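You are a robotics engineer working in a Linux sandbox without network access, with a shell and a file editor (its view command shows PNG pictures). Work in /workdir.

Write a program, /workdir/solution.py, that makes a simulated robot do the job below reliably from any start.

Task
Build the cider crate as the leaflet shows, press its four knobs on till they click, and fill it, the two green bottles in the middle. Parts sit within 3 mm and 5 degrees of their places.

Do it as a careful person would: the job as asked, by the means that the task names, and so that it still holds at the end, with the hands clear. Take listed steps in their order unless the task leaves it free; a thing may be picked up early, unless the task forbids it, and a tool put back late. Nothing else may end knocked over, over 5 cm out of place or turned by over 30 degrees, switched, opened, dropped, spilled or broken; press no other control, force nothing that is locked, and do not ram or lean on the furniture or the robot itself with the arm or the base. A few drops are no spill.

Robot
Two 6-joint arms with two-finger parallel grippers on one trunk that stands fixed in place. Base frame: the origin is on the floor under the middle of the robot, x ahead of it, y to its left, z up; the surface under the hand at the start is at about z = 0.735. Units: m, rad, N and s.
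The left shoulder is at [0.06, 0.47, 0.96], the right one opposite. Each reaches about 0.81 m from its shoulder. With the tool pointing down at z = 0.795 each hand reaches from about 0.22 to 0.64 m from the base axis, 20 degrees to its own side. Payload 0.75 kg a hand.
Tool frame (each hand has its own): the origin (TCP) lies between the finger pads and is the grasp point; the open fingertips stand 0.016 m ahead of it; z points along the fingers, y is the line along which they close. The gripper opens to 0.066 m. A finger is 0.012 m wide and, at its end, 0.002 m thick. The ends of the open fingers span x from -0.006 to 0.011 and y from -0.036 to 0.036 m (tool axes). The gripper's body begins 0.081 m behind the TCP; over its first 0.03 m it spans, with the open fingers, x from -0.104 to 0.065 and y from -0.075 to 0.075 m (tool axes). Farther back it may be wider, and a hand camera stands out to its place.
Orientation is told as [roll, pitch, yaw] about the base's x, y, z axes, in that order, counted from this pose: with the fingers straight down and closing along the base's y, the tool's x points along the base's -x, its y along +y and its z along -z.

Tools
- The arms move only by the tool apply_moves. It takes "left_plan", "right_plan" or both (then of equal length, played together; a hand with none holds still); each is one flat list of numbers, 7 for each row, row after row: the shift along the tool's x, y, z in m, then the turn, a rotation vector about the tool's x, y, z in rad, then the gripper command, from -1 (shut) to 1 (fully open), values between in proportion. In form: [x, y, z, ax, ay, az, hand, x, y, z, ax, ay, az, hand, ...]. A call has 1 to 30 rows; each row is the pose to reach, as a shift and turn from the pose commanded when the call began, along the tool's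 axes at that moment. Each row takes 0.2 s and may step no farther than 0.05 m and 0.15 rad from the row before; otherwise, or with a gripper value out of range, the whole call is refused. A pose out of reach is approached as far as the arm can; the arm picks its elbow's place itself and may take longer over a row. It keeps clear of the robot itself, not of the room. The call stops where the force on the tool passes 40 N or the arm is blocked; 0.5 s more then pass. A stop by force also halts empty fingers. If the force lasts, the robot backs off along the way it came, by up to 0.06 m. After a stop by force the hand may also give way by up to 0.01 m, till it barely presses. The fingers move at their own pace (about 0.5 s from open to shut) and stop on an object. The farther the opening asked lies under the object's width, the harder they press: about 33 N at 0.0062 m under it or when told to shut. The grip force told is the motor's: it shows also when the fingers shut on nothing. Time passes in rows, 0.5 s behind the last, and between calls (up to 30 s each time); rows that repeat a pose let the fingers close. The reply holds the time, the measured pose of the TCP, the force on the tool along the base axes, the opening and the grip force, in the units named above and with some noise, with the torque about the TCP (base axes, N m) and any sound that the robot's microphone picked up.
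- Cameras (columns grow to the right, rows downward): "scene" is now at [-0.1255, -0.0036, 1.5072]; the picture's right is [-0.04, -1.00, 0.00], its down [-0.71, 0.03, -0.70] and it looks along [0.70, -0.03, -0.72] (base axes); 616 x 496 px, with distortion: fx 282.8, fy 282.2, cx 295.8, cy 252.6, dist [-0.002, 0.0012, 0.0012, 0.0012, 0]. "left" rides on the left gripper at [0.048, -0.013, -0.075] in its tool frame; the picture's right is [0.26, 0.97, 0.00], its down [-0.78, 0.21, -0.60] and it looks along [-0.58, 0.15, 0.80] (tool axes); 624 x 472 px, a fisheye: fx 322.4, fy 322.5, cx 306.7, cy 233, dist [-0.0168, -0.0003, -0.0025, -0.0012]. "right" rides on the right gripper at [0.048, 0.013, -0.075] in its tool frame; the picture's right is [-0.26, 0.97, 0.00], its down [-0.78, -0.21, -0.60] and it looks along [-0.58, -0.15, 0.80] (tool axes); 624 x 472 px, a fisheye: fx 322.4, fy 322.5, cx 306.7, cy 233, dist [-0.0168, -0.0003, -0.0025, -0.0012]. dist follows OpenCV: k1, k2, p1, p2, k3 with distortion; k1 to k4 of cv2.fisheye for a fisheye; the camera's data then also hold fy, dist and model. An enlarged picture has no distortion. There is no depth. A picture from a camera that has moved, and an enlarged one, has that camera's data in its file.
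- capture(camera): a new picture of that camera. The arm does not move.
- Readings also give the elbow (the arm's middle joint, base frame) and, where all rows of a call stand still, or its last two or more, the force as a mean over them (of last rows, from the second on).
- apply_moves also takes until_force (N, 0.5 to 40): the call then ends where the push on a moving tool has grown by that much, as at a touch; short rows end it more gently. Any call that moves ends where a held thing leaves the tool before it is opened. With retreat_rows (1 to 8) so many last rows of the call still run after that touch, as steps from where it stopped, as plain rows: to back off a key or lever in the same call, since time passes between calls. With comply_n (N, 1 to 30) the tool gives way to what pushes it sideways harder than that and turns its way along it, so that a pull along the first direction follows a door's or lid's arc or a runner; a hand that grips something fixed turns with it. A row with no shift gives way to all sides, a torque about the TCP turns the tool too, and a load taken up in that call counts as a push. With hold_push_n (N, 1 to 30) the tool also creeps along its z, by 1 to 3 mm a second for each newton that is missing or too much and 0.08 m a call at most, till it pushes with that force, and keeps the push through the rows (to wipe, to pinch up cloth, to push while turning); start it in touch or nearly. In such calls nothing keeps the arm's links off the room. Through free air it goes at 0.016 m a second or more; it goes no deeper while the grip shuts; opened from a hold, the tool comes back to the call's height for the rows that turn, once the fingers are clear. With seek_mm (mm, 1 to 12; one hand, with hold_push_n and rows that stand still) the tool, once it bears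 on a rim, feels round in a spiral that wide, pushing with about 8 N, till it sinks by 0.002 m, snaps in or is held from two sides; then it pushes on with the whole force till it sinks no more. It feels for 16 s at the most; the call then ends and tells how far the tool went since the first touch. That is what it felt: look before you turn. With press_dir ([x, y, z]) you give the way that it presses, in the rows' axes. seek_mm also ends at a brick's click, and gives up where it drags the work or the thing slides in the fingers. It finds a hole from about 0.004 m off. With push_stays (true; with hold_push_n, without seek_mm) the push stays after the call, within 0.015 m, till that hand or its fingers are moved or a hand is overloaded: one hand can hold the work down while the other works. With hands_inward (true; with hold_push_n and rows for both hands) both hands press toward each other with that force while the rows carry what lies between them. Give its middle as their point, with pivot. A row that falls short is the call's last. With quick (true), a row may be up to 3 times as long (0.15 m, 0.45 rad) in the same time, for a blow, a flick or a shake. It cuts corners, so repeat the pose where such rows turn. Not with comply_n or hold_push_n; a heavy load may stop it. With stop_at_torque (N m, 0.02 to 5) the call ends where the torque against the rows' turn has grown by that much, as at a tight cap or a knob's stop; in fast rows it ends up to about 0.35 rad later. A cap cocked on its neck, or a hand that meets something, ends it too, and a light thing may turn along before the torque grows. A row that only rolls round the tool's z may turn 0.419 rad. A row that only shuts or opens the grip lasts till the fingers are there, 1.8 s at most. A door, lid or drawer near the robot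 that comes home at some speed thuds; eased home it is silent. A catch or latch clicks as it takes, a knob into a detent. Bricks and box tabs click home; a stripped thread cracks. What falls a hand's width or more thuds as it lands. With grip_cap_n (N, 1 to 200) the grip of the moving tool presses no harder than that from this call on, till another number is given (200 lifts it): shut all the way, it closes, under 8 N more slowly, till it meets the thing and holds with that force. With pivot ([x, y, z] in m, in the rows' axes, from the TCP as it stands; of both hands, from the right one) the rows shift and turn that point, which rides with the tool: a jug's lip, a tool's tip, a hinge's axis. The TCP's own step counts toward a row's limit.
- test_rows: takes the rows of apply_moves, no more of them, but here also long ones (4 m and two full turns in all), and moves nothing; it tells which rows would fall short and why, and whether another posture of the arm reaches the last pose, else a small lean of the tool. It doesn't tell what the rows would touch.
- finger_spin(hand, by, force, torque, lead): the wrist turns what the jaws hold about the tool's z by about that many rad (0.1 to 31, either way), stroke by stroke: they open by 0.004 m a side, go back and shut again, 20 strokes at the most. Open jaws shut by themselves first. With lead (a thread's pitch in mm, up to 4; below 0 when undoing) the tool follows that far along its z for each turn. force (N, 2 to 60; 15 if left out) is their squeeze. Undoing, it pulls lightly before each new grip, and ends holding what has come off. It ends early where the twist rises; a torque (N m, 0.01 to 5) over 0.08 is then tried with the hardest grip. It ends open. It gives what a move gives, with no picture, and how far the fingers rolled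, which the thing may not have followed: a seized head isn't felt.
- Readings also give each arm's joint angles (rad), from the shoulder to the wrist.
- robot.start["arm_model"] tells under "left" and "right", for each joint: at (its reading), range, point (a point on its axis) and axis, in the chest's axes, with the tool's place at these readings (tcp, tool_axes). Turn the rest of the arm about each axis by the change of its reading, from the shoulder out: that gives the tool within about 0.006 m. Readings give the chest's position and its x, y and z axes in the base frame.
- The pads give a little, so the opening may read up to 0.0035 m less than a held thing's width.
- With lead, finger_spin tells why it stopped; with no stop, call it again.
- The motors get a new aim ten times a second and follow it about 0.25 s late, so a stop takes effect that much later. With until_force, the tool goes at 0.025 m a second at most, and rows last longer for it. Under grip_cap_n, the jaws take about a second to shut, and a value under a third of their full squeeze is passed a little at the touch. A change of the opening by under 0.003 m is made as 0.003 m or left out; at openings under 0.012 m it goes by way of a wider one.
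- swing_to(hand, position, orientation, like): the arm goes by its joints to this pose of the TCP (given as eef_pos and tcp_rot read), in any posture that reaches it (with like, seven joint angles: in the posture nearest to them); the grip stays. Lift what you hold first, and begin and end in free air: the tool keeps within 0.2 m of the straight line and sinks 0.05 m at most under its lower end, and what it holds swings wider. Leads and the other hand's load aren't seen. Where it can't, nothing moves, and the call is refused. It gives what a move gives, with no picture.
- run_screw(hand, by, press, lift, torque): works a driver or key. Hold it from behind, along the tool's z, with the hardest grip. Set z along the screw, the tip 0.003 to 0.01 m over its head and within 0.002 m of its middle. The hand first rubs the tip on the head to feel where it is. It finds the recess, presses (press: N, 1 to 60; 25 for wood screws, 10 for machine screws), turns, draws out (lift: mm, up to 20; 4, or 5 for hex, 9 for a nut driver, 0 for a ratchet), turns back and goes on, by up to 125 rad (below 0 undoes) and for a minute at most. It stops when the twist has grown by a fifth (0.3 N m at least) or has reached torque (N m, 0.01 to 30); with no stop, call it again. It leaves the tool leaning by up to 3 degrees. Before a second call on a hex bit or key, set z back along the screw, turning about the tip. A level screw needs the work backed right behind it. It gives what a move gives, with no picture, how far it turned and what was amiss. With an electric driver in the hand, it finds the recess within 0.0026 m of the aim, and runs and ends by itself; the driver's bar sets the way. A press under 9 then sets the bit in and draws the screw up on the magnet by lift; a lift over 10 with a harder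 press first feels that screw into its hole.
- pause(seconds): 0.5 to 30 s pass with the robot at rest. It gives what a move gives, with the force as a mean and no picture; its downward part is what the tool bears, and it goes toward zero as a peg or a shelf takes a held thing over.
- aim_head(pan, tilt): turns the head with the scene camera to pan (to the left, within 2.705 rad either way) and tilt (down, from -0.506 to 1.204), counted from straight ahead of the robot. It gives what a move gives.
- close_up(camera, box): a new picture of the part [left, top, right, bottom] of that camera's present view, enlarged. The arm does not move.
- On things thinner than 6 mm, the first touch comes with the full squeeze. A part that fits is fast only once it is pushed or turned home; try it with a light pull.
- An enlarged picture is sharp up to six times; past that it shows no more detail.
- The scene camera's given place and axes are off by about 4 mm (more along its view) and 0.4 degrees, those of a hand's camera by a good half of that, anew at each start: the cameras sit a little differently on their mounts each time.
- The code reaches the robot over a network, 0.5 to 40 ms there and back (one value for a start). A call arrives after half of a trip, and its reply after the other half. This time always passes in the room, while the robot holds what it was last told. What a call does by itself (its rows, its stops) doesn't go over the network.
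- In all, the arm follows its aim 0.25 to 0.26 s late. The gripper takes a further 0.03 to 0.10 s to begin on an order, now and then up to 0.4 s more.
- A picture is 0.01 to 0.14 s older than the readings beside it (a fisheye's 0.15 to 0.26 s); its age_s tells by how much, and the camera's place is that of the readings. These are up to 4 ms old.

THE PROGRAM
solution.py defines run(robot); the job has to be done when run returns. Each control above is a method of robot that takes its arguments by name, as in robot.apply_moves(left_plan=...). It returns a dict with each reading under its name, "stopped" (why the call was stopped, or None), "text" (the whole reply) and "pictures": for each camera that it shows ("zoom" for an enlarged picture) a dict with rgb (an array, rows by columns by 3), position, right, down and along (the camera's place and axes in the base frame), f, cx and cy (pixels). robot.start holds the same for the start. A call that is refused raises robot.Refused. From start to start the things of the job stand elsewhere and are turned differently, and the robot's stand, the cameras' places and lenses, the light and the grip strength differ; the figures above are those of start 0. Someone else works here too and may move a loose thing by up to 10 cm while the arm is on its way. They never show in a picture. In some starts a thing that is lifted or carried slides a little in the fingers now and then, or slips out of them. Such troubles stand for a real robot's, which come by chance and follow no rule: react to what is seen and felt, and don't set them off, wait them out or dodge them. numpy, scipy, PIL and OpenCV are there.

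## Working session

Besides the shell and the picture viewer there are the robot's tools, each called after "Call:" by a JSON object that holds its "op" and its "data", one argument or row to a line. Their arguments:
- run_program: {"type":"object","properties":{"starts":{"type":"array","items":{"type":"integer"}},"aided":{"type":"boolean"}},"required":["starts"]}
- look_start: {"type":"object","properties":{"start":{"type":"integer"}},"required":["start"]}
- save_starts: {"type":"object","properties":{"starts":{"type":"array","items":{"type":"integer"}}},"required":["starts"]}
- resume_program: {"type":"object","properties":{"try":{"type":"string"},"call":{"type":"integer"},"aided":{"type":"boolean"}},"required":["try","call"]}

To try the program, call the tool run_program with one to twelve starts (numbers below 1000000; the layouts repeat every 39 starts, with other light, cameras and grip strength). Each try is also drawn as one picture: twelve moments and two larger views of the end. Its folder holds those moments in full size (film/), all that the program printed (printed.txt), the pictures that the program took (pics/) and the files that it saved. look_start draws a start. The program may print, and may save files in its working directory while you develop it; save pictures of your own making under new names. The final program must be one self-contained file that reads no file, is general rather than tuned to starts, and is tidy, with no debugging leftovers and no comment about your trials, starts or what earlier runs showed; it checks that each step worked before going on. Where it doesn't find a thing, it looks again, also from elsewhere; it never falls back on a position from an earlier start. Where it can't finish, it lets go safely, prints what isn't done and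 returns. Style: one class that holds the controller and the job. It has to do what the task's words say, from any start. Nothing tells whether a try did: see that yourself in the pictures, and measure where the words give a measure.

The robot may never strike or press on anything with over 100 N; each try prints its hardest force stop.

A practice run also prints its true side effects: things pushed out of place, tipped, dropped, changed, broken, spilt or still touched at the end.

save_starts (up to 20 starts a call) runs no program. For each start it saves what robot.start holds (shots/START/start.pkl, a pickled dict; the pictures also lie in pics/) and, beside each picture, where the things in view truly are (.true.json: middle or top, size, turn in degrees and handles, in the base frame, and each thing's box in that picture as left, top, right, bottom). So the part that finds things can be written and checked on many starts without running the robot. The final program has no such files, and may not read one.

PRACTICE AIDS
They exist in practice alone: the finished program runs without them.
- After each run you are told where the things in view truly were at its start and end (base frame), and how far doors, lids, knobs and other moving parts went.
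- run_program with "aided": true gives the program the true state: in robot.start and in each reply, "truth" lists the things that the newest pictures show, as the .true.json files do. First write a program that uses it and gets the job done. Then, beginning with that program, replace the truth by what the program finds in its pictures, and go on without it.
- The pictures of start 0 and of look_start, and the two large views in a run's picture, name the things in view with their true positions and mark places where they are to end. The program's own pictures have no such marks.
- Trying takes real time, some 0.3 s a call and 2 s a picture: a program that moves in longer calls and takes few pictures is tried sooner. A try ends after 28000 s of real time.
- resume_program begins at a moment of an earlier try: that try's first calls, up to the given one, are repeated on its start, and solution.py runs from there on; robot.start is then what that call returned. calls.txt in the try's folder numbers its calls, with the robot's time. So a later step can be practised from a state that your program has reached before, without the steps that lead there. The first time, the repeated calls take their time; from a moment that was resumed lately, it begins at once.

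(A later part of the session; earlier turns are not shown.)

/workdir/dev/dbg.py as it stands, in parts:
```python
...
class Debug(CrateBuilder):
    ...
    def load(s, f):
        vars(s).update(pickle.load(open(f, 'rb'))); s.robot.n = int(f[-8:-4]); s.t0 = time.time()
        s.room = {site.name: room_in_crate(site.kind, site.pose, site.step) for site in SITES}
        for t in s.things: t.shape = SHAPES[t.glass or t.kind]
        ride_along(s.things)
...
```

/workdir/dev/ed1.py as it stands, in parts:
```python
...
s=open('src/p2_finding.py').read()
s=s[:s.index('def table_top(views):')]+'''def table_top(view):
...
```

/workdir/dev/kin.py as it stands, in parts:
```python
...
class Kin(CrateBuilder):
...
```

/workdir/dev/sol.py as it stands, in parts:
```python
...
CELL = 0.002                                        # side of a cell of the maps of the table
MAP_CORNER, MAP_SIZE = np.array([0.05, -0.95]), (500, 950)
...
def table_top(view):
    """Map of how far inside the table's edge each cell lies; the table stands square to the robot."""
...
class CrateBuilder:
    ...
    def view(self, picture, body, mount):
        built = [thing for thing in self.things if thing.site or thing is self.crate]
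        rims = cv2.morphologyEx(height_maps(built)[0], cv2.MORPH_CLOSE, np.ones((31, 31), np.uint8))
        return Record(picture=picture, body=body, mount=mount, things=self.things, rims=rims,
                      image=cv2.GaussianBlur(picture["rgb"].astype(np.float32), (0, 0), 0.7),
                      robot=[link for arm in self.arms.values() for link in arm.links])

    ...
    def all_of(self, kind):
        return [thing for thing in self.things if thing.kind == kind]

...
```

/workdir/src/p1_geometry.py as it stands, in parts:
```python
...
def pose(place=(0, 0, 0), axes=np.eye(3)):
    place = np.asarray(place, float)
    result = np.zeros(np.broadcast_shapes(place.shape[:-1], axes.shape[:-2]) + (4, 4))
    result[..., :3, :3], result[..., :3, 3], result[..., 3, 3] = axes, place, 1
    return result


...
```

```bash
cd /workdir; cat src/p1_geometry.py
```

```text
"""Build the cider crate with two soft arms, guided by a model that is fitted to the pictures.

Every part has a model made of blocks and cones. The same models predict the edges that a
camera should see (to measure poses), and tell whether a hand has room (to plan moves).
Lengths are in metres, angles in radians; a pose is a 4 x 4 matrix in the base frame.
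"""
from contextlib import suppress
from copy import copy, deepcopy
from functools import lru_cache
from itertools import product
from types import SimpleNamespace as Record

import cv2
import numpy as np
from scipy.optimize import linear_sum_assignment
from scipy.spatial.transform import Rotation

TABLE = 0.735
HANDS = ("left", "right")
UP = np.array([0.0, 0.0, 1.0])
DOWN = np.diag([-1.0, 1.0, -1.0])       # tool axes at roll = pitch = yaw = 0
EDGE_NOISE = 1.5                        # pixels; generous, since neighbouring samples err alike

# The kit. A part's origin is the middle of its underside, its x runs along its length.
FLOOR_TOP, BOARD_TOP, POST_TOP = 0.014, 0.0735, 0.100
POST_X, POST_Y, SLOT_X, CELL_X, CELL_Y = 0.110, 0.076, 0.034, 0.068, 0.034
SLAT_WIDTH, SLAT_HEIGHT = 0.022, 0.018
SLAT_LENGTH = {"long": 0.246, "short": 0.178}
DIVIDER_HEIGHT, RACK_BED = 0.060, 0.008
KNOB_HEIGHT, KNOB_RADIUS = 0.024, 0.011
BOTTLE_HEIGHT, BOTTLE_RADIUS = 0.169, 0.0276

# Rough colours in top light; only the sense of the step across an edge is relied on.
RED, WOOD, POST, GREEN = (106, 70, 70), (222, 196, 142), (190, 143, 95), (88, 155, 118)
WHITE, YELLOW, HOLE = (225, 225, 228), (222, 190, 70), (30, 25, 18)
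GOLD, BRASS = (225, 192, 105), (165, 125, 50)
BROWN_GLASS, GREEN_GLASS, RACK, METAL = (66, 34, 26), (42, 72, 40), (125, 88, 58), (48, 48, 56)


# ---------------------------------------------------------------- poses

def turn(vector):
    return Rotation.from_rotvec(np.asarray(vector, float)).as_matrix()


def turn_of(matrix):
    return Rotation.from_matrix(matrix[:3, :3]).as_rotvec()


def about(axis, angles):
    """Rotations about the x (0), y (1) or z (2) axis."""
    angles = np.asarray(angles, float)
    a, b = (axis + 1) % 3, (axis + 2) % 3
    result = np.zeros(angles.shape + (3, 3))
    result[..., axis, axis] = 1
    result[..., a, a] = result[..., b, b] = np.cos(angles)
    result[..., b, a], result[..., a, b] = np.sin(angles), -np.sin(angles)
    return result


def pose(place=(0, 0, 0), axes=np.eye(3)):
    place = np.asarray(place, float)
    result = np.zeros(np.broadcast_shapes(place.shape[:-1], axes.shape[:-2]) + (4, 4))
    result[..., :3, :3], result[..., :3, 3], result[..., 3, 3] = axes, place, 1
    return result


def upright(x, y, z, yaw=0.0):
    return pose(np.stack(np.broadcast_arrays(x, y, z), -1), about(2, yaw))


def inverse(a):
    return pose(-a[:3, :3].T @ a[:3, 3], a[:3, :3].T)


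def carry(a, points):
    """Points of a frame in the frame above it; with many poses, all points for each of them."""
    place = a[:3, 3] if a.ndim == 2 else a[..., None, :3, 3]
    return np.asarray(points, float) @ a[..., :3, :3].swapaxes(-1, -2) + place


def shifted(a, by):
    return pose(a[..., :3, 3] + by, a[..., :3, :3])


def raised(a, by):
    return shifted(a, np.multiply.outer(by, UP))


def twist(a):
    return np.concatenate([a[:3, 3], turn_of(a)])


def untwist(six):
    return pose(six[:3], turn(six[3:]))


def yaw_of(a):
    """Heading of a pose, taken from its y axis so that it also holds for a leaning tool."""
    return np.arctan2(-a[..., 0, 1], a[..., 1, 1])


def tilt_of(a):
    return np.arccos(np.clip(a[2, 2], -1, 1))


def wrap(angle, period=2 * np.pi):
    return (angle + period / 2) % period - period / 2


def length(vectors):
    return np.linalg.norm(vectors, axis=-1)


def unit(vectors):
    return vectors / np.maximum(length(vectors), 1e-12)[..., None]


# ---------------------------------------------------------------- shapes

CORNERS = np.array(list(product((0, 1), repeat=3)))
BLOCK_EDGES = [(a, b) for a in range(8) for b in range(a) if a ^ b in (1, 2, 4)]
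BLOCK_FACES = [np.flatnonzero(CORNERS[:, axis] == side) for axis in range(3) for side in (0, 1)]


def block(low, high, colour):
    """A box between two opposite corners."""
    return np.where(CORNERS, np.maximum(low, high), np.minimum(low, high)).astype(float), colour


def wedge(first, second, colour):
    """A block between two level rectangles, each given as (x0, x1, y0, y1, z)."""
    ends = (first, second)
    return np.array([(ends[k][i], ends[k][2 + j], ends[k][4]) for i, j, k in CORNERS]), colour


def lathe(profile, colour, x=0.0, y=0.0):
    """A body round an upright axis, from (radius, height) points, as a list of cones."""
    return [(x, y, z0, max(z1, z0 + 1e-4), r0, r1, *colour)
            for (r0, z0), (r1, z1) in zip(profile, profile[1:])]


def shape(blocks=(), cones=()):
    """Collect blocks and cones with their face planes and with samples along their edges."""
    cones = np.array(cones, float).reshape(-1, 9)
    normals, offsets, points, tangents = [], [], [np.zeros((0, 3))], [np.zeros((0, 3))]
    for corners, _ in blocks:
        for face in BLOCK_FACES:
            a, b, c, d = corners[face]
            normal = unit(np.cross(d - a, c - b))
            normal *= np.sign(normal @ (corners[face].mean(0) - corners.mean(0)))
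            normals.append(normal)
            offsets.append((corners @ normal).max())
        for a, b in BLOCK_EDGES:
            span = corners[b] - corners[a]
            count = int(round(length(span) / 0.004))
            points.append(corners[a] + np.outer((np.arange(count) + 0.5) / max(count, 1), span))
            tangents.append(np.tile(unit(span), (count, 1)))
    rims = {(x, y, round(z, 3), r): z for x, y, z0, z1, r0, r1 in cones[:, :6]
            for z, r in ((z0, r0), (z1, r1)) if r > 0.002}
    for (x, y, _, radius), z in rims.items():
        angle = np.linspace(0, 2 * np.pi, int(10 + radius * 1100), endpoint=False)
        cos, sin, flat = np.cos(angle), np.sin(angle), np.zeros_like(angle)
        points.append(np.stack([x + radius * cos, y + radius * sin, z + flat], 1))
        tangents.append(np.stack([-sin, cos, flat], 1))
    points = np.concatenate(points)
    low, high = points.min(0), points.max(0)
    return Record(normals=np.reshape(normals, (-1, 6, 3)), offsets=np.reshape(offsets, (-1, 6)),
                  colours=np.array([colour for _, colour in blocks], float), cones=cones,
                  corners=[corners for corners, _ in blocks], points=points,
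                  tangents=np.concatenate(tangents), low=low, high=high,
                  middle=(low + high) / 2, radius=length(high - low) / 2 + 0.002)


def slat_shape(kind, colour):
    half, width = SLAT_LENGTH[kind] / 2, SLAT_WIDTH / 2
    holes = [cone for x in (0.013 - half, half - 0.013) for profile in
             ([(0, -0.0002), (0.0055, -0.0001)], [(0.0055, SLAT_HEIGHT), (0, SLAT_HEIGHT)])
             for cone in lathe(profile, HOLE, x)]
    return shape([block((-half, -width, 0), (half, width, SLAT_HEIGHT), colour)], holes)


def slat_on_edge(kind, colour):
    half, width = SLAT_LENGTH[kind] / 2, SLAT_HEIGHT / 2
    return shape([block((-half, -width, 0), (half, width, SLAT_WIDTH), colour)])


def crate_shape():
    waist = BOARD_TOP - 0.030
    blocks = [block((-0.125, -0.09, 0), (0.125, 0.09, FLOOR_TOP), WOOD),
              block((-0.098, -0.003, FLOOR_TOP), (0.098, 0.003, waist), WOOD)]
    blocks += [block((a, -0.003, waist), (b, 0.003, BOARD_TOP), WOOD)
               for a, b in ((-0.098, -0.0376), (-0.0304, 0.0304), (0.0376, 0.098))]
    post = [(0.005, FLOOR_TOP), (0.005, POST_TOP - 0.004), (0.0025, POST_TOP), (0, POST_TOP)]
    return shape(blocks, [cone for x in (-POST_X, POST_X) for y in (-POST_Y, POST_Y)
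                          for cone in lathe(post, POST, x, y)])


def bottle_shape(colour):
    glass = [(0.026, 0), (BOTTLE_RADIUS, 0.003), (BOTTLE_RADIUS, 0.0985), (0.0144, 0.130),
             (0.0122, 0.140), (0.012, 0.1617)]
    cap = [(0, 0.1616), (0.0139, 0.1617), (0.0137, 0.1684), (0, BOTTLE_HEIGHT)]
    return shape(cones=lathe(glass, colour) + lathe(cap[:3], BRASS) + lathe(cap[2:], GOLD))


SHAPES = {
    "crate": crate_shape(),
    "long": slat_shape("long", WOOD),
    "short": slat_shape("short", GREEN),
    "long on edge": slat_on_edge("long", WOOD),
    "short on edge": slat_on_edge("short", GREEN),
    "divider": shape([block((-0.064, -0.003, 0.030), (0.064, 0.003, DIVIDER_HEIGHT), WHITE),
                      block((-0.064, -0.003, 0), (-0.0036, 0.003, 0.030), WHITE),
                      block((0.0036, -0.003, 0), (0.064, 0.003, 0.030), WHITE)]),
    "knob": shape(cones=lathe([(0, 0), (KNOB_RADIUS, 0), (KNOB_RADIUS, 0.0197),
                               (0.007, KNOB_HEIGHT), (0, KNOB_HEIGHT)], YELLOW)),
    "brown": bottle_shape(BROWN_GLASS),
    "green": bottle_shape(GREEN_GLASS),
    "rack": shape([block((-0.035, -0.048, 0), (0.035, 0.048, RACK_BED), RACK)] +
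                  [block((x - 0.005, -0.043, RACK_BED), (x + 0.005, 0.043, 0.023), RACK)
                   for x in (-0.022, 0.022)]),
    "leaflet": shape([wedge((-0.212, 0.212, 0, 0.164, 0), (-0.212, 0.212, 0.156, 0.164, 0.26), WHITE)]),
}


@lru_cache(maxsize=None)
def hand_shape(opening_mm):
    """The fingers, their rail, the wrist, the camera and its housing, in the tool frame."""
    blocks = [block((-0.024, -0.075, -0.115), (0.030, 0.075, -0.081), METAL),
              block((-0.024, -0.026, -0.215), (0.028, 0.026, -0.115), METAL),
              block((-0.106, -0.028, -0.135), (-0.024, 0.028, -0.081), METAL),
              block((0.030, -0.030, -0.115), (0.066, 0.030, -0.066), METAL)]
    sections = np.array([(-0.0014, 0.0085, 0, 0.0018, 0.016), (-0.0125, 0.020, 0.0017, 0.014, -0.030),
                         (-0.017, 0.024, 0.002, 0.036, -0.046), (-0.024, 0.027, 0.002, 0.042, -0.081)])
    sections[:, 2:4] += opening_mm / 2000
    fingers = [wedge(*(sections[k:k + 2] * (1, 1, side, side, 1)), METAL)
               for k in range(3) for side in (-1, 1)]
    form = shape(fingers + blocks)
    exact = form.points[:, 2] > -0.018      # only the fingers' ends are modelled well enough to fit
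    form.points, form.tangents = form.points[exact], form.tangents[exact]
    return form


def link_shape(span, half_width):
    return shape([block((-half_width, -half_width, -0.03), (half_width, half_width, span), METAL)])


def body_of(form, where, kind=None):
    """A rigid body. One with a carrier rides along with it, at its seat in the carrier's frame."""
    return Record(kind=kind, shape=form, pose=where, carrier=None, seat=None,
                  glass=None, on_edge=False, site=None, moves=0, pressed=False)


def ride_along(bodies):
    for body in bodies:
        if body.carrier:
            body.pose = body.carrier.pose @ body.seat


def hit_shape(form, origin, rays):
    """Distance, shape-frame normal and colour where each ray first meets the shape."""
    depth = np.full(len(rays), np.inf)
    normal, colour = np.zeros((len(rays), 3)), np.zeros((len(rays), 3))
    index = np.arange(len(rays))
    with np.errstate(divide="ignore", invalid="ignore"):
        if len(form.normals):
            slope = (rays @ form.normals.reshape(-1, 3).T).reshape(len(rays), -1, 6)
            reach = (form.offsets - form.normals @ origin) / slope
            entries = np.where(slope < 0, reach, -np.inf)
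            enter, leave = entries.max(2), np.where(slope >= 0, reach, np.inf).min(2)
            enter = np.where((enter < leave) & (enter > 0), enter, np.inf)
            best = enter.argmin(1)
            depth, colour = enter[index, best], form.colours[best]
            normal = form.normals[best, entries[index, best].argmax(1)]
        if len(form.cones):
            x, y, z0, z1, r0, r1 = form.cones[:, :6].T
            flare = (r1 - r0) / (z1 - z0)
            ox, oy, radius = origin[0] - x, origin[1] - y, r0 + flare * (origin[2] - z0)
            dx, dy, dz = rays[:, :1], rays[:, 1:2], rays[:, 2:]
            a = dx * dx + dy * dy - (flare * dz) ** 2
            b = ox * dx + oy * dy - flare * dz * radius
            root = np.sqrt(b * b - a * (ox * ox + oy * oy - radius * radius))
            reach = np.stack([(-b - root) / a, (-b + root) / a])
            z = origin[2] + reach * dz
            reach = np.where((z >= z0) & (z <= z1) & (reach > 0), reach, np.inf).min(0)
            best = reach.argmin(1)
            reach = reach[index, best]
            nearer = np.flatnonzero(reach < depth)
            best = best[nearer]
            radial = unit(origin[:2] + reach[nearer, None] * rays[nearer, :2] - form.cones[best, :2])
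            normal[nearer] = unit(np.column_stack([radial, -flare[best]]))
            depth[nearer], colour[nearer] = reach[nearer], form.cones[best, 6:]
    return depth, normal, colour


def cast(bodies, origin, rays, rims=None):
    """Distance, shaded colour and body number (-1: the table) that each ray meets first.

    rims is a map of the heights below which the bodies form pits, which are the darker the deeper.
    """
    depth = np.where(rays[:, 2] < -1e-6, (TABLE - origin[2]) / np.minimum(rays[:, 2], -1e-6), 9.0)
    colour, owner = np.tile(np.array(RED, float), (len(rays), 1)), np.full(len(rays), -1)
    for number, body in enumerate(bodies):
        to_middle = carry(body.pose, body.shape.middle) - origin
        along = rays @ to_middle
        near = np.flatnonzero(to_middle @ to_middle - along ** 2 < body.shape.radius ** 2)
        if not len(near):
            continue
        axes = body.pose[:3, :3]
        reach, normal, paint = hit_shape(body.shape, carry(inverse(body.pose), origin),
                                         rays[near] @ axes)
        won = reach < depth[near]
        light = 0.68 + 0.32 * (normal[won] @ axes[2])
        near = near[won]
        if rims is not None:
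            points = origin + reach[won, None] * rays[near] + 0.004 * normal[won] @ axes.T
            light *= 0.15 + 0.85 * np.exp(np.minimum(points[:, 2] - read_map(rims, points), 0) / 0.015)
        depth[near], colour[near], owner[near] = reach[won], paint[won] * light[:, None], number
    return depth, colour, owner


def outline(form, eye):
    """Samples of all edges of a shape, with the flanks of its cones as seen from the eye."""
    points, tangents = [form.points], [form.tangents]
    for x, y, z0, z1, r0, r1 in form.cones[form.cones[:, 3] - form.cones[:, 2] > 0.003, :6]:
        away = np.hypot(eye[0] - x, eye[1] - y)
        grazing = (r0 + (r1 - r0) / (z1 - z0) * (eye[2] - z0)) / max(away, 1e-6)
        if abs(grazing) < 1:
            count = max(1, int((z1 - z0) / 0.003))
            for side in (-1, 1):
                angle = np.arctan2(eye[1] - y, eye[0] - x) + side * np.arccos(grazing)
                a, b = (np.array([x + r * np.cos(angle), y + r * np.sin(angle), z])
                        for r, z in ((r0, z0), (r1, z1)))
                points.append(a + np.outer((np.arange(count) + 0.5) / count, b - a))
                tangents.append(np.tile(unit(b - a), (count, 1)))
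    return np.concatenate(points), np.concatenate(tangents)


# ---------------------------------------------------------------- cameras

def camera_pose(picture):
    axes = np.column_stack([picture["right"], picture["down"], picture["along"]])
    return pose(picture["position"], Rotation.from_matrix(axes).as_matrix())


def project(picture, points):
    """Pixels of points that are given in the camera's frame."""
    x, y, z = np.moveaxis(points, -1, 0)
    if picture.get("model") == "fisheye":
        radius = np.maximum(np.hypot(x, y), 1e-9)
        angle = np.minimum(np.arctan2(radius, z), 1.4)
        gain = angle * np.polyval([*picture["dist"][::-1], 1], angle * angle) / radius
        x, y = x * gain, y * gain
    else:
        z = np.maximum(z, 1e-3)
        x, y = x / z, y / z
        if "dist" in picture:
            k1, k2, p1, p2, k3 = picture["dist"]
            square = np.minimum(x * x + y * y, 4.0)
            gain = np.polyval([k3, k2, k1, 1], square)
            x, y = (x * gain + 2 * p1 * x * y + p2 * (square + 2 * x * x),
                    y * gain + 2 * p2 * x * y + p1 * (square + 2 * y * y))
    return np.stack([picture["cx"] + picture["f"] * x,
                     picture["cy"] + picture.get("fy", picture["f"]) * y], -1)


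def in_picture(picture, points, pixels, border=4):
    rows, columns = picture["rgb"].shape[:2]
    return ((pixels[..., 0] > border) & (pixels[..., 0] < columns - 1 - border) &
            (pixels[..., 1] > border) & (pixels[..., 1] < rows - 1 - border) &
            (points[..., 2] > 0.55 * length(points)))


def sample(image, pixels):
    """The image's values at a 2-d array of pixels."""
    return cv2.remap(image, pixels.astype(np.float32), None, cv2.INTER_LINEAR,
                     borderMode=cv2.BORDER_REPLICATE)


def hue(colours):
    """What is left of colours when their brightness is taken out; shade does not change it."""
    logs = 330 * np.log(colours + 25)
    return logs - logs.mean(-1, keepdims=True)


def expected_edges(view, targets, reach):
    """The edges of the targets that a view should show, each with the evidence across it.

    The evidence is the picture's colour step, in the sense that the model predicts, at every
    pixel within `reach` of the predicted place.
    """
    eye = view.body.pose @ view.mount
    back, origin = inverse(eye), eye[:3, 3]
    parts = [outline(body.shape, carry(inverse(body.pose), origin)) for body in targets]
    owner = np.concatenate([np.full(len(p), k) for k, (p, _) in enumerate(parts)])
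    local = np.concatenate([p for p, _ in parts])
    points = np.concatenate([carry(b.pose, p) for b, (p, _) in zip(targets, parts)])
    tangents = np.concatenate([t @ b.pose[:3, :3].T for b, (_, t) in zip(targets, parts)])
    rays, away = unit(points - origin), length(points - origin)
    across = np.cross(rays, tangents)
    seen = carry(back, points)
    keep = np.flatnonzero(in_picture(view.picture, seen, project(view.picture, seen)) &
                          (length(across) > 0.25))
    bodies = view.things + view.robot
    keep = keep[cast(bodies, origin, rays[keep])[0] > away[keep] - 0.001]
    aside = unit(across[keep]) * 2.0 / view.picture["f"]
    sides = [cast(bodies, origin, unit(rays[keep] + sign * aside), view.rims) for sign in (1, -1)]
    contrast, tint = sides[0][1] - sides[1][1], hue(sides[0][1]) - hue(sides[1][1])
    tint *= length(tint)[:, None] > 40
    clearness = np.maximum(length(contrast), length(tint))
    usable = (clearness > 28) & (np.minimum(sides[0][0], sides[1][0]) > away[keep] - 0.012)
    others = [link for link in view.robot if all(link is not body for body in targets)]
    for sign in (1, -1):
        depth, _, link = cast(others, origin, unit(rays[keep] + sign * 4 * aside))
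        usable &= (link < 0) | (depth > away[keep] - 0.003)
    keep, aside, contrast, tint, clearness = (values[usable] for values in (keep, aside, contrast, tint, clearness))
    if not len(keep):
        return None
    pixels = project(view.picture, seen[keep])
    along = unit(project(view.picture, carry(back, points[keep] + 1e-4 * tangents[keep])) - pixels)
    normals = along[:, ::-1] * (1, -1)
    outward = project(view.picture, carry(back, points[keep] + 1e-2 * aside)) - pixels
    normals *= np.sign((outward * normals).sum(1))[:, None]
    line = pixels[:, None] + np.arange(-reach - 1, reach + 2)[:, None] * normals[:, None]
    colours = sum(sample(view.image, line + k * along[:, None]) for k in (-1.2, 0, 1.2)) / 3
    evidence = 0.0
    for values, sense, noise in ((colours, contrast, 0.0), (hue(colours), tint, 2.5)):
        steps = (values[:, 2:] - values[:, :-2]) / 2
        step = np.einsum("nsc,nc->ns", steps, unit(sense))
        evidence = np.maximum(evidence, (step - noise) * (step > 0.6 * length(steps)))
    return Record(view=view, owner=owner[keep], local=local[keep], pixels=pixels, normals=normals,
                  evidence=evidence, contrast=clearness, across=unit(aside),
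                  worth=np.minimum(clearness / 110, 1) ** 2)


def edge_offsets(edges, targets, slots):
    """How far the model's edges now lie from where they were sampled, and the derivatives."""
    view = edges.view
    eye = view.body.pose @ view.mount
    poses = np.array([body.pose for body in targets])[edges.owner]
    points = np.einsum("nij,nj->ni", poses[:, :3, :3], edges.local) + poses[:, :3, 3]
    probes = carry(inverse(eye), points + np.vstack([np.zeros(3), 1e-5 * np.eye(3)])[:, None])
    moved = ((project(view.picture, probes) - edges.pixels) * edges.normals).sum(2)
    slope = ((moved[1:] - moved[0]) / 1e-5).T
    jacobian = np.zeros((len(points), 6 * len(slots)))
    for number, body in [(-1, view.body), *enumerate(targets)]:
        if id(body) not in slots:
            body = body.carrier
        if id(body) in slots:
            rows = edges.owner == number if number >= 0 else slice(None)
            lever = np.cross(points[rows] - body.pose[:3, 3], slope[rows])
            change = np.hstack([slope[rows] @ body.pose[:3, :3], lever @ body.pose[:3, :3]])
            jacobian[rows, slots[id(body)]] += change if number >= 0 else -change
    return moved[0], jacobian


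def belief(body, spread, base=None, expected=None):
    """A prior: the body's pose (relative to base, if given) with a spread along its own axes.

    The spread is six standard deviations or a covariance matrix.
    """
    if expected is None:
        expected = body.pose.copy() if base is None else inverse(base.pose) @ body.pose
    root = np.diag(spread) if np.ndim(spread) == 1 else np.linalg.cholesky(spread)
    return Record(body=body, base=base, expected=expected, weight=np.linalg.inv(root))


def belief_terms(beliefs, slots):
    """Information matrix and gradient of the priors."""
    size = 6 * len(slots)
    information, gradient = np.zeros((size, size)), np.zeros(size)
    for prior in beliefs:
        relative = prior.body.pose if prior.base is None else inverse(prior.base.pose) @ prior.body.pose
        jacobian = np.zeros((6, size))
        if id(prior.body) in slots:
            jacobian[:, slots[id(prior.body)]] = np.eye(6)
        if id(prior.base) in slots:
            back = relative[:3, :3].T
            lever = back @ np.cross(relative[:3, 3], np.eye(3))
            jacobian[:, slots[id(prior.base)]] = -np.block([[back, lever], [np.zeros((3, 3)), back]])
        jacobian = prior.weight @ jacobian
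        information += jacobian.T @ jacobian
        gradient += jacobian.T @ prior.weight @ twist(inverse(prior.expected) @ relative)
    return information, gradient


def edge_peaks(edges, reach):
    """Place and strength (0 to 1) of the local maxima of the evidence."""
    before, here, after = edges.evidence[:, :-2], edges.evidence[:, 1:-1], edges.evidence[:, 2:]
    strength = np.clip(here / (2.0 + 0.07 * edges.contrast[:, None]), 0, 1)
    strength *= (here > before) & (here >= after) & (strength > 0.3)
    refined = 0.5 * (before - after) / np.minimum(before - 2 * here + after, -1e-6)
    return np.arange(1 - reach, reach) + np.clip(refined, -0.5, 0.5), strength


def search_step(views, targets, slots, beliefs, reach):
    """Coarse stage: the step of the free bodies after which most edges meet some evidence."""
    sets = [e for e in (expected_edges(view, targets, reach) for view in views) if e]
    if not sets:
        return np.zeros(6 * len(slots))
    jacobian = np.vstack([edge_offsets(edges, targets, slots)[1] for edges in sets])
    strength = np.vstack([edge_peaks(edges, reach)[1] for edges in sets]).astype(np.float32)
    worth = np.concatenate([edges.worth for edges in sets])[:, None]
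    thinned = slice(None, None, 1 + len(strength) // 500)
    jacobian, strength, worth = jacobian[thinned], strength[thinned], worth[thinned]
    information, gradient = belief_terms(beliefs, slots)
    centre = -np.linalg.solve(information, gradient)
    mean, scatter = centre, 2.0 * np.linalg.inv(information)
    draws, rows = np.random.default_rng(0), np.arange(len(strength))[:, None]
    tries = np.zeros((1, len(mean)))
    for width in np.geomspace(reach / 5, 1.0, 7):
        distance = np.arange(strength.shape[1])
        closeness = np.exp(-0.5 * ((distance[:, None] - distance) / width) ** 2).astype(np.float32)
        support = np.pad(worth * np.minimum(strength @ closeness, 1), ((0, 0), (1, 1)))
        tries = np.vstack([tries[:20], draws.multivariate_normal(mean, scatter, 1200, method="eigh")])
        columns = np.clip(np.rint(jacobian @ tries.T).astype(int) + reach, 0, 2 * reach)
        surprise = (((tries - centre) @ information) * (tries - centre)).sum(1)
        tries = tries[np.argsort(0.3 * surprise - support[rows, columns].sum(0))[:60]]
        mean, scatter = tries[:15].mean(0), 0.85 * np.cov(tries.T) + 0.15 * scatter
    return tries[0]


def fit_poses(views, targets, beliefs, reaches=(16,)):
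    """Fit the bodies that have beliefs, so that the targets' edges match the views.

    Returns the covariance of each free body and, for each target, how many edge samples were
    expected and how many of them were found, with those of its riders. The counts are matrices,
    by the direction in which the samples hold the target; faint samples count for less.
    """
    free = list({id(body): body for prior in beliefs for body in (prior.base, prior.body) if body}.values())
    slots = {id(body): slice(6 * k, 6 * k + 6) for k, body in enumerate(free)}

    def take(step):
        for body in free:
            body.pose = body.pose @ untwist(step[slots[id(body)]])
        ride_along(body for body in targets if id(body) not in slots)

    for reach in reaches:
        take(search_step(views, targets, slots, beliefs, reach))
    for reach, gates in ((8, (5, 4, 3, 2.5)), (4, (2.5, 2, 1.6, 1.6))):
        sets = [e for e in (expected_edges(view, targets, reach) for view in views) if e]
        peaks = [edge_peaks(edges, reach) for edges in sets]
        for gate in gates:
            information, gradient = belief_terms(beliefs, slots)
            expected, found = np.zeros((2, len(targets), 3, 3))
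            for edges, (places, strengths) in zip(sets, peaks):
                moved, jacobian = edge_offsets(edges, targets, slots)
                misses = moved[:, None] - places
                weights = strengths * np.maximum(1 - (misses / gate) ** 2, 0) ** 2
                chosen = np.arange(len(moved)), weights.argmax(1)
                weighted = jacobian.T * weights[chosen] * edges.worth / EDGE_NOISE ** 2
                information += weighted @ jacobian
                gradient += weighted @ misses[chosen]
                holds = np.einsum("n,ni,nj->nij", edges.worth, edges.across, edges.across)
                np.add.at(expected, edges.owner, holds)
                np.add.at(found, edges.owner, holds * (weights[chosen] > 0.1)[:, None, None])
            take(-np.linalg.solve(information, gradient))
    scatter = np.linalg.inv(information)
    groups = {id(body): [other is body or other.carrier is body for other in targets] for body in targets}
    return Record(expected={key: expected[group].sum(0) for key, group in groups.items()},
                  found={key: found[group].sum(0) for key, group in groups.items()},
                  scatter={key: scatter[slot, slot] for key, slot in slots.items()})


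def refit(fit, views, group, starts, beliefs):
    """Fit the first body of a group anew from each start, and keep a pose that shows clearly better.

    beliefs is called at each start for the priors. Returns the fit that goes with the pose kept.
    """
    def support(result):
        return np.trace(result.found[id(body)] - 0.4 * result.expected[id(body)])

    body = group[0]
    best, place = support(fit) + 0.12 * np.trace(fit.expected[id(body)]) + 3, body.pose
    for body.pose in starts if agreement(fit, body) < 0.75 else ():
        ride_along(group[1:])
        other = fit_poses(views, group, beliefs(), (30, 12))
        if support(other) > best:
            fit, best, place = other, support(other), body.pose
    body.pose = place
    return fit


def agreement(fit, body):
    """The share of a body's edges that were found, in the direction in which it is least."""
    found, expected = (counts[id(body)] + 3 * np.eye(3) for counts in (fit.found, fit.expected))
    return np.linalg.eigvals(np.linalg.solve(expected, found)).real.min()


def confirmed(fit, body):
    found, expected = np.trace(fit.found[id(body)]), np.trace(fit.expected[id(body)])
    return found > max(6, 0.5 * expected) and agreement(fit, body) > 0.42


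def refuted(fit, body):
    return agreement(fit, body) < 0.33
```

```bash
cd /workdir; cat src/p2_finding.py; cat dev/mk.py; cat dev/tr.py; cat dev/t8.py
```

```text
# ---------------------------------------------------------------- finding things by colour

CELL = 0.002                                        # side of a cell of the maps of the table
MAP_CORNER, MAP_SIZE = np.array([0.05, -0.95]), (500, 950)
MAP_POINTS = MAP_CORNER + CELL * np.moveaxis(np.indices(MAP_SIZE), 0, -1)

# What shows each kind from above: colour, half length, half width, height and least match.
MARKS = {
    "leaflet": ("white", 0.205, 0.008, 0.005, 0.20),
    "crate": ("warm", 0.125, 0.090, 0.014, 0.45),
    "long": ("warm", 0.123, 0.013, 0.015, 0.40),
    "short": ("green", 0.089, 0.013, 0.015, 0.40),
    "divider": ("white", 0.066, 0.006, 0.062, 0.30),
    "bottle": ("warm", 0.014, 0.014, 0.166, 0.35),
    "knob": ("yellow", 0.012, 0.012, 0.014, 0.30),
}
ROUND = ("bottle", "knob")


def colour_masks(image):
    """Which pixels have the colours of the kit, once the picture is balanced on the table."""
    def hues(colours):
        red, green, blue = np.moveaxis(np.log(colours + 8), -1, 0)
        return red - green, blue - green, colours.max(-1)

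    redness, blueness, level = hues(image)
    table = image[(redness > 0.22) & (blueness > -0.2) & (level > 50)]
    if len(table) > 5000:
        redness, blueness, level = hues(image * (RED / np.median(table, 0)).astype(np.float32))
    return {"table": (redness > 0.2) & (blueness > -0.15) & (level > 76),
            "warm": (np.abs(redness - 0.1) < 0.23) & (blueness < -0.06) & (level > 110),
            "yellow": (np.abs(redness - 0.1) < 0.25) & (blueness < -0.5) & (level > 90),
            "green": (redness < -0.2) & (blueness > -0.4) & (level > 70),
            "white": (np.abs(redness) < 0.15) & (blueness > -0.07) & (level > 120)}


def colour_map(views, colour, height):
    """Where a level plane shows the colour and no known thing or arm is in the way."""
    points = np.dstack([MAP_POINTS, np.full(MAP_SIZE, TABLE + height)])
    result = np.zeros(MAP_SIZE, bool)
    for view in views:
        eye = view.body.pose @ view.mount
        seen = carry(inverse(eye), points)
        pixels = project(view.picture, seen)
        shown = sample(colour_masks(view.image)[colour].astype(np.float32), pixels) > 0.5
        shown &= in_picture(view.picture, seen, pixels, 1) & ~result
        rays = points[shown] - eye[:3, 3]
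        depth, _, owner = cast(view.things + view.robot, eye[:3, 3], unit(rays))
        shown[shown] = (owner < 0) | (depth > length(rays) + 0.03)
        result |= shown
    return result


def sightings(views, kind, table, count):
    """The likeliest places of things of a kind that stand on the table, the best one first."""
    colour, half_length, half_width, height, least = MARKS[kind]
    shown = colour_map(views, colour, height).astype(np.float32)
    rim = 0.007
    half = int((np.hypot(half_length, half_width) + 2 * rim) / CELL)
    offsets = CELL * (np.moveaxis(np.indices((2 * half + 1,) * 2), 0, -1) - half)
    best, best_yaw = np.zeros((2, *MAP_SIZE))
    for yaw in [0.0] if kind in ROUND else np.radians(np.arange(-180, 0, 4)):
        local = np.abs(offsets @ about(2, yaw)[:2, :2])
        outside = (length(local) - half_length if kind in ROUND else
                   (local - (half_length, half_width)).max(-1))
        inner, ring = outside < 0, (outside > 0.002) & (outside < 0.002 + rim)
        match = cv2.filter2D(shown, -1, (inner / inner.sum() - ring / ring.sum()).astype(np.float32))
        best_yaw[match > best] = yaw
        best = np.maximum(match, best)
    best *= table > 0.01
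    places = []
    while len(places) < count and best.max() > least:
        cell = np.unravel_index(best.argmax(), MAP_SIZE)
        places.append(upright(*MAP_POINTS[cell], TABLE, best_yaw[cell]))
        local = np.abs((MAP_POINTS - MAP_POINTS[cell]) @ places[-1][:2, :2])
        best[(local < (half_length + 0.008, half_width + 0.008)).all(-1)] = 0
    return places


def glass_colour(views, bottle):
    """Whether a bottle is green or brown, from its neck and shoulder."""
    angle, height = np.meshgrid(np.linspace(0, 2 * np.pi, 24), np.linspace(0.10, 0.155, 12))
    radius = np.interp(height, (0.099, 0.138), (BOTTLE_RADIUS, 0.012))
    points = carry(bottle.pose, np.dstack([radius * np.cos(angle), radius * np.sin(angle), height]))
    votes = 0
    for view in views:
        eye = view.body.pose @ view.mount
        seen, rays = carry(inverse(eye), points), (points - eye[:3, 3]).reshape(-1, 3)
        pixels = project(view.picture, seen)
        clear = cast(view.things + view.robot, eye[:3, 3], unit(rays))[0] > length(rays) - 0.002
        colours = sample(view.image, pixels)[in_picture(view.picture, seen, pixels) &
                                             clear.reshape(angle.shape)]
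        votes += np.sign(colours[:, 1] - colours[:, 0]).sum()
    return "green" if votes > 0 else "brown"


def table_top(view):
    """Map of how far inside the table's edge each cell lies; the table stands square to the robot."""
    shown = colour_map([view], "table", 0)
    rows = slice(175, 350)
    for _ in range(2):
        columns = best_stretch(shown[rows].mean(0))
        rows = best_stretch(shown[:, columns].mean(1))
    inside = np.zeros(MAP_SIZE, np.uint8)
    inside[rows, columns] = 1
    return CELL * cv2.distanceTransform(inside, cv2.DIST_L2, 5)


def best_stretch(shares):
    """The run of a map's rows or columns in which a good share of the cells is marked."""
    total = np.cumsum(shares - 0.3)
    end = (total - np.minimum.accumulate(total)).argmax()
    return slice(total[:end + 1].argmin() + 1, end + 1)
"concatenate the parts into dev/sol.py (importable) ; with args: also write solution.py with the extra dev files appended"
import sys,glob
src=''.join(open(f).read() for f in sorted(glob.glob('/workdir/src/p*.py')))
open('/workdir/dev/sol.py','w').write(src)
if len(sys.argv)>1:
    open('/workdir/solution.py','w').write(src+''.join('\n\n'+open(f'/workdir/dev/{n}.py').read() for n in sys.argv[1:] if n!='final'))
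"truth of dividers and bottles in the crate's frame over an aided run"
import sys,pickle,glob,os,numpy as np
for d in sorted(glob.glob(sys.argv[1])):
    last={}; out=[]; B={}
    for f in sorted(glob.glob(d+'/truth_*.pkl')):
        T=pickle.load(open(f,'rb')); n=int(f[-8:-4]); c=[t for t in T if t['name']=='crate floor']
        if not c: continue
        c=c[0]; a=np.radians(c['yaw']); R=np.array([[np.cos(a),-np.sin(a)],[np.sin(a),np.cos(a)]])
        for t in T:
            p=1e3*np.subtract(t['centre'],c['centre']); x,y=p[:2]@R
            if 'divider' in t['name'] and abs(abs(x)-34)<12 and abs(y)<12 and p[2]<10:
                v=(round((t['yaw']-c['yaw'])%180-90),round(p[2]+6)); k=x>0
                if k not in last or abs(v[0]-last[k][0])>1 or abs(v[1]-last[k][1])>1: out.append('%d:%s%d°%s'%(n,'AB'[int(k)],v[0],'' if abs(v[1])<2 else ' z%d'%v[1])); last[k]=v
            if 'bottle' in t['name'] and abs(x)<90 and abs(y)<50 and p[2]<55:
                k=(round(x/68),int(np.sign(y))); B[k]='(%.1f %.1f%s)'%(x-68*k[0],y-34*k[1],' t%d'%t['tilt'] if t['tilt'] else '')
    print(d[-8:],' '.join(out),'|',' '.join(B.values()))
import re,sys,glob
for d in sorted(glob.glob(sys.argv[1])):
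    L=open(d+'/log.txt').read().split('\n'); i=0; out=[]
    while i<len(L):
        if ' PRESS ' in L[i]:
            j=i
            while j<len(L) and 'PRESSED' not in L[j]: j+=1
            seg=L[i:j+1]; P=[l for l in seg if ' push ' in l]
            low=[l for l in seg if 'lower' in l]
            def f(l):
                m=re.search(r'z ([\d.]+) miss \[([^\]]*)\] \[([^\]]*)\] F \[([^\]]*)\].*push (\d+)',l); return '%s:%s'%(m[5],'%.0f'%float(m[4].split()[2]))
            last=re.search(r'miss \[([^\]]*)\] \[([^\]]*)\] F \[([^\]]*)\]',P[-1]) if P else None
            print(d[-7:],re.search(r'\[(\d+)',L[i])[1],P[0].split()[2] if P else '', 'ends',re.sub(' +',' ',re.search(r'ends \[([^\]]*)',low[0])[1]) if low else '', '|',' '.join(f(l) for l in P),'| miss',re.sub(' +',' ',last[1]) if last else '','F',re.sub(' +',' ',last[3]) if last else '','STOP'*any('STOPPED' in l for l in seg),'snap'*any('snap' in l for l in seg))
            i=j
        i+=1
```

```bash
cd /workdir; export OMP_NUM_THREADS=1; cat dev/ed.py; python - <<'E'
import sys,pickle; sys.path[:0]=['/workdir/dev']
from sol import *
for n in range(39):
    L,table=pickle.load(open(f'/workdir/lay/{n}.pkl','rb')); t=table.astype(np.float32)>0
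    xs=np.flatnonzero(t.any(1)); ys=np.flatnonzero(t.any(0))
    r=[P for k,g,P in L if k=='rack']
    print(n,'x %.3f %.3f y %.3f %.3f'%(*(MAP_CORNER[0]+CELL*xs[[0,-1]]),*(MAP_CORNER[1]+CELL*ys[[0,-1]])),r[0][:2,3].round(3) if r else None,len(L), end=' | ' if n%2==0 else '\n')
E
```

```text
"tiny edit helper: from ed import *; f=F('src/..'); f.rep(a,b); f.between(a,b,new); f.save()"
class F:
    def __init__(s,p): s.p='/workdir/'+p; s.s=open(s.p).read()
    def rep(s,a,b):
        assert s.s.count(a)==1,(s.s.count(a),a); s.s=s.s.replace(a,b); s.save()
    def between(s,a,b,new):
        i=s.s.index(a); j=s.s.index(b,i+1) if b else len(s.s); s.s=s.s[:i]+new+s.s[j:]; s.save()
    def save(s): open(s.p,'w').write(s.s)
0 x 0.204 0.928 y -0.710 0.816 [ 0.338 -0.203] 23 | 1 x 0.204 0.946 y -0.720 0.818 [ 0.344 -0.205] 23
2 x 0.218 0.926 y -0.762 0.736 [ 0.34  -0.251] 23 | 3 x 0.204 0.930 y -0.722 0.812 [ 0.338 -0.201] 23
4 x 0.204 0.916 y -0.672 0.830 [ 0.337 -0.111] 23 | 5 x 0.222 0.966 y -0.710 0.816 [ 0.386 -0.201] 23
6 x 0.210 0.924 y -0.720 0.810 [ 0.338 -0.203] 23 | 7 x 0.200 0.910 y -0.636 0.824 [ 0.335 -0.106] 23
8 x 0.202 0.938 y -0.682 0.826 [ 0.336 -0.102] 23 | 9 x 0.228 0.990 y -0.774 0.736 [ 0.387 -0.254] 23
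10 x 0.214 0.928 y -0.720 0.816 [ 0.342 -0.203] 23 | 11 x 0.208 0.930 y -0.672 0.830 [ 0.335 -0.107] 23
12 x 0.220 0.924 y -0.722 0.806 [ 0.34  -0.205] 23 | 13 x 0.230 0.950 y -0.696 0.846 [ 0.345 -0.159] 23
14 x 0.218 0.920 y -0.670 0.842 [ 0.336 -0.104] 23 | 15 x 0.234 0.952 y -0.732 0.852 [ 0.346 -0.205] 23
16 x 0.230 0.934 y -0.656 0.844 [ 0.345 -0.106] 23 | 17 x 0.228 0.936 y -0.728 0.804 [ 0.345 -0.204] 23
18 x 0.228 0.926 y -0.768 0.776 [ 0.345 -0.253] 23 | 19 x 0.224 0.942 y -0.844 0.704 [ 0.34  -0.308] 23
20 x 0.224 0.934 y -0.844 0.694 [ 0.34  -0.311] 23 | 21 x 0.222 0.926 y -0.694 0.818 [ 0.34  -0.156] 23
22 x 0.228 0.980 y -0.568 0.876 [ 0.396 -0.055] 23 | 23 x 0.224 0.934 y -0.630 0.844 [ 0.342 -0.101] 23
24 x 0.220 0.912 y -0.722 0.844 [ 0.341 -0.206] 23 | 25 x 0.222 0.958 y -0.700 0.858 [ 0.387 -0.16 ] 23
26 x 0.226 0.932 y -0.670 0.844 [ 0.343 -0.105] 23 | 27 x 0.224 0.974 y -0.772 0.780 [ 0.392 -0.254] 23
28 x 0.224 0.944 y -0.720 0.856 [ 0.344 -0.207] 23 | 29 x 0.222 0.920 y -0.724 0.802 [ 0.342 -0.209] 23
30 x 0.232 0.942 y -0.682 0.850 [ 0.344 -0.108] 23 | 31 x 0.222 0.918 y -0.760 0.784 [ 0.341 -0.254] 23
32 x 0.226 0.924 y -0.718 0.812 [ 0.347 -0.206] 23 | 33 x 0.228 0.936 y -0.670 0.852 [ 0.34  -0.104] 23
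34 x 0.250 1.032 y -0.682 0.826 [ 0.44  -0.156] 23 | 35 x 0.226 0.986 y -0.646 0.858 [ 0.389 -0.098] 23
36 x 0.214 0.936 y -0.700 0.836 [ 0.339 -0.153] 23 | 37 x 0.230 0.984 y -0.766 0.794 [ 0.394 -0.254] 23
38 x 0.220 0.920 y -0.714 0.818 [ 0.343 -0.198] 23 | 
```

```bash
cd /workdir; export OMP_NUM_THREADS=1; python dev/mk.py; ls runs/028_start41/pics | head -5; ls runs/028_start41 | grep -v -E 'look_|truth_|state_'; cat > dev/tb.py <<'E'
"table_top on the overview picture of runs, with the head pose of the first state"
import sys,pickle,glob,json; sys.path[:0]=['/workdir/dev']
from kin import *
from PIL import Image
for d in sorted(glob.glob(sys.argv[1])):
    n=int(d.split('start')[1]); st=sorted(glob.glob(d+'/state_*.pkl'))
    if not st: continue
    b=Kin(n%39); s=pickle.load(open(st[0],'rb')); vars(b).update({k:v for k,v in s.items() if k!='room'})
    t=table_top(b.view(b.lens,b.head,pose()))>0
    xs=np.flatnonzero(t.any(1)); ys=np.flatnonzero(t.any(0)); r=b.all_of('rack')[0].pose[:2,3]
    print(n,'x %.3f %.3f y %.3f %.3f'%(*(MAP_CORNER[0]+CELL*xs[[0,-1]]),*(MAP_CORNER[1]+CELL*ys[[0,-1]])),'expected x %.3f y %.3f %.3f'%(r[0]-.11,r[1]+.205-.725,r[1]+.205+.725))
E
python dev/tb.py 'runs/02[78]_*'
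```

```text
000_left.json
000_left.png
000_right.json
000_right.png
000_scene.json
calls.txt
film
film.png
log.txt
moves.pkl
pics
printed.txt
solution.py
table_0007.pkl
table_0068.pkl
table_0079.pkl
table_0265.pkl
table_0297.pkl
table_0327.pkl
table_0442.pkl
table_0463.pkl
table_0496.pkl
table_0529.pkl
table_0562.pkl
table_0595.pkl
things.txt
1 x 0.236 0.928 y -0.726 0.724 expected x 0.234 y -0.727 0.723
16 x 0.236 0.904 y -0.624 0.824 expected x 0.236 y -0.627 0.823
34 x 0.314 1.004 y -0.674 0.778 expected x 0.330 y -0.676 0.774
5 x 0.270 0.974 y -0.718 0.730 expected x 0.280 y -0.723 0.727
41 x 0.232 0.912 y -0.774 0.674 expected x 0.229 y -0.776 0.674
43 x 0.232 0.924 y -0.624 0.824 expected x 0.230 y -0.625 0.825
49 x 0.228 0.918 y -0.720 0.728 expected x 0.228 y -0.723 0.727
50 x 0.228 0.924 y -0.614 0.834 expected x 0.229 y -0.618 0.832
55 x 0.236 0.928 y -0.624 0.820 expected x 0.235 y -0.628 0.822
57 x 0.236 0.932 y -0.770 0.680 expected x 0.237 y -0.772 0.678
61 x 0.290 0.982 y -0.572 0.874 expected x 0.289 y -0.574 0.876
62 x 0.242 0.942 y -0.626 0.824 expected x 0.242 y -0.626 0.824
66 x 0.278 0.982 y -0.770 0.682 expected x 0.285 y -0.773 0.677
72 x 0.234 0.928 y -0.620 0.832 expected x 0.232 y -0.622 0.828
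73 x 0.320 1.028 y -0.672 0.780 expected x 0.331 y -0.674 0.776
76 x 0.276 0.974 y -0.778 0.670 expected x 0.279 y -0.780 0.670
```

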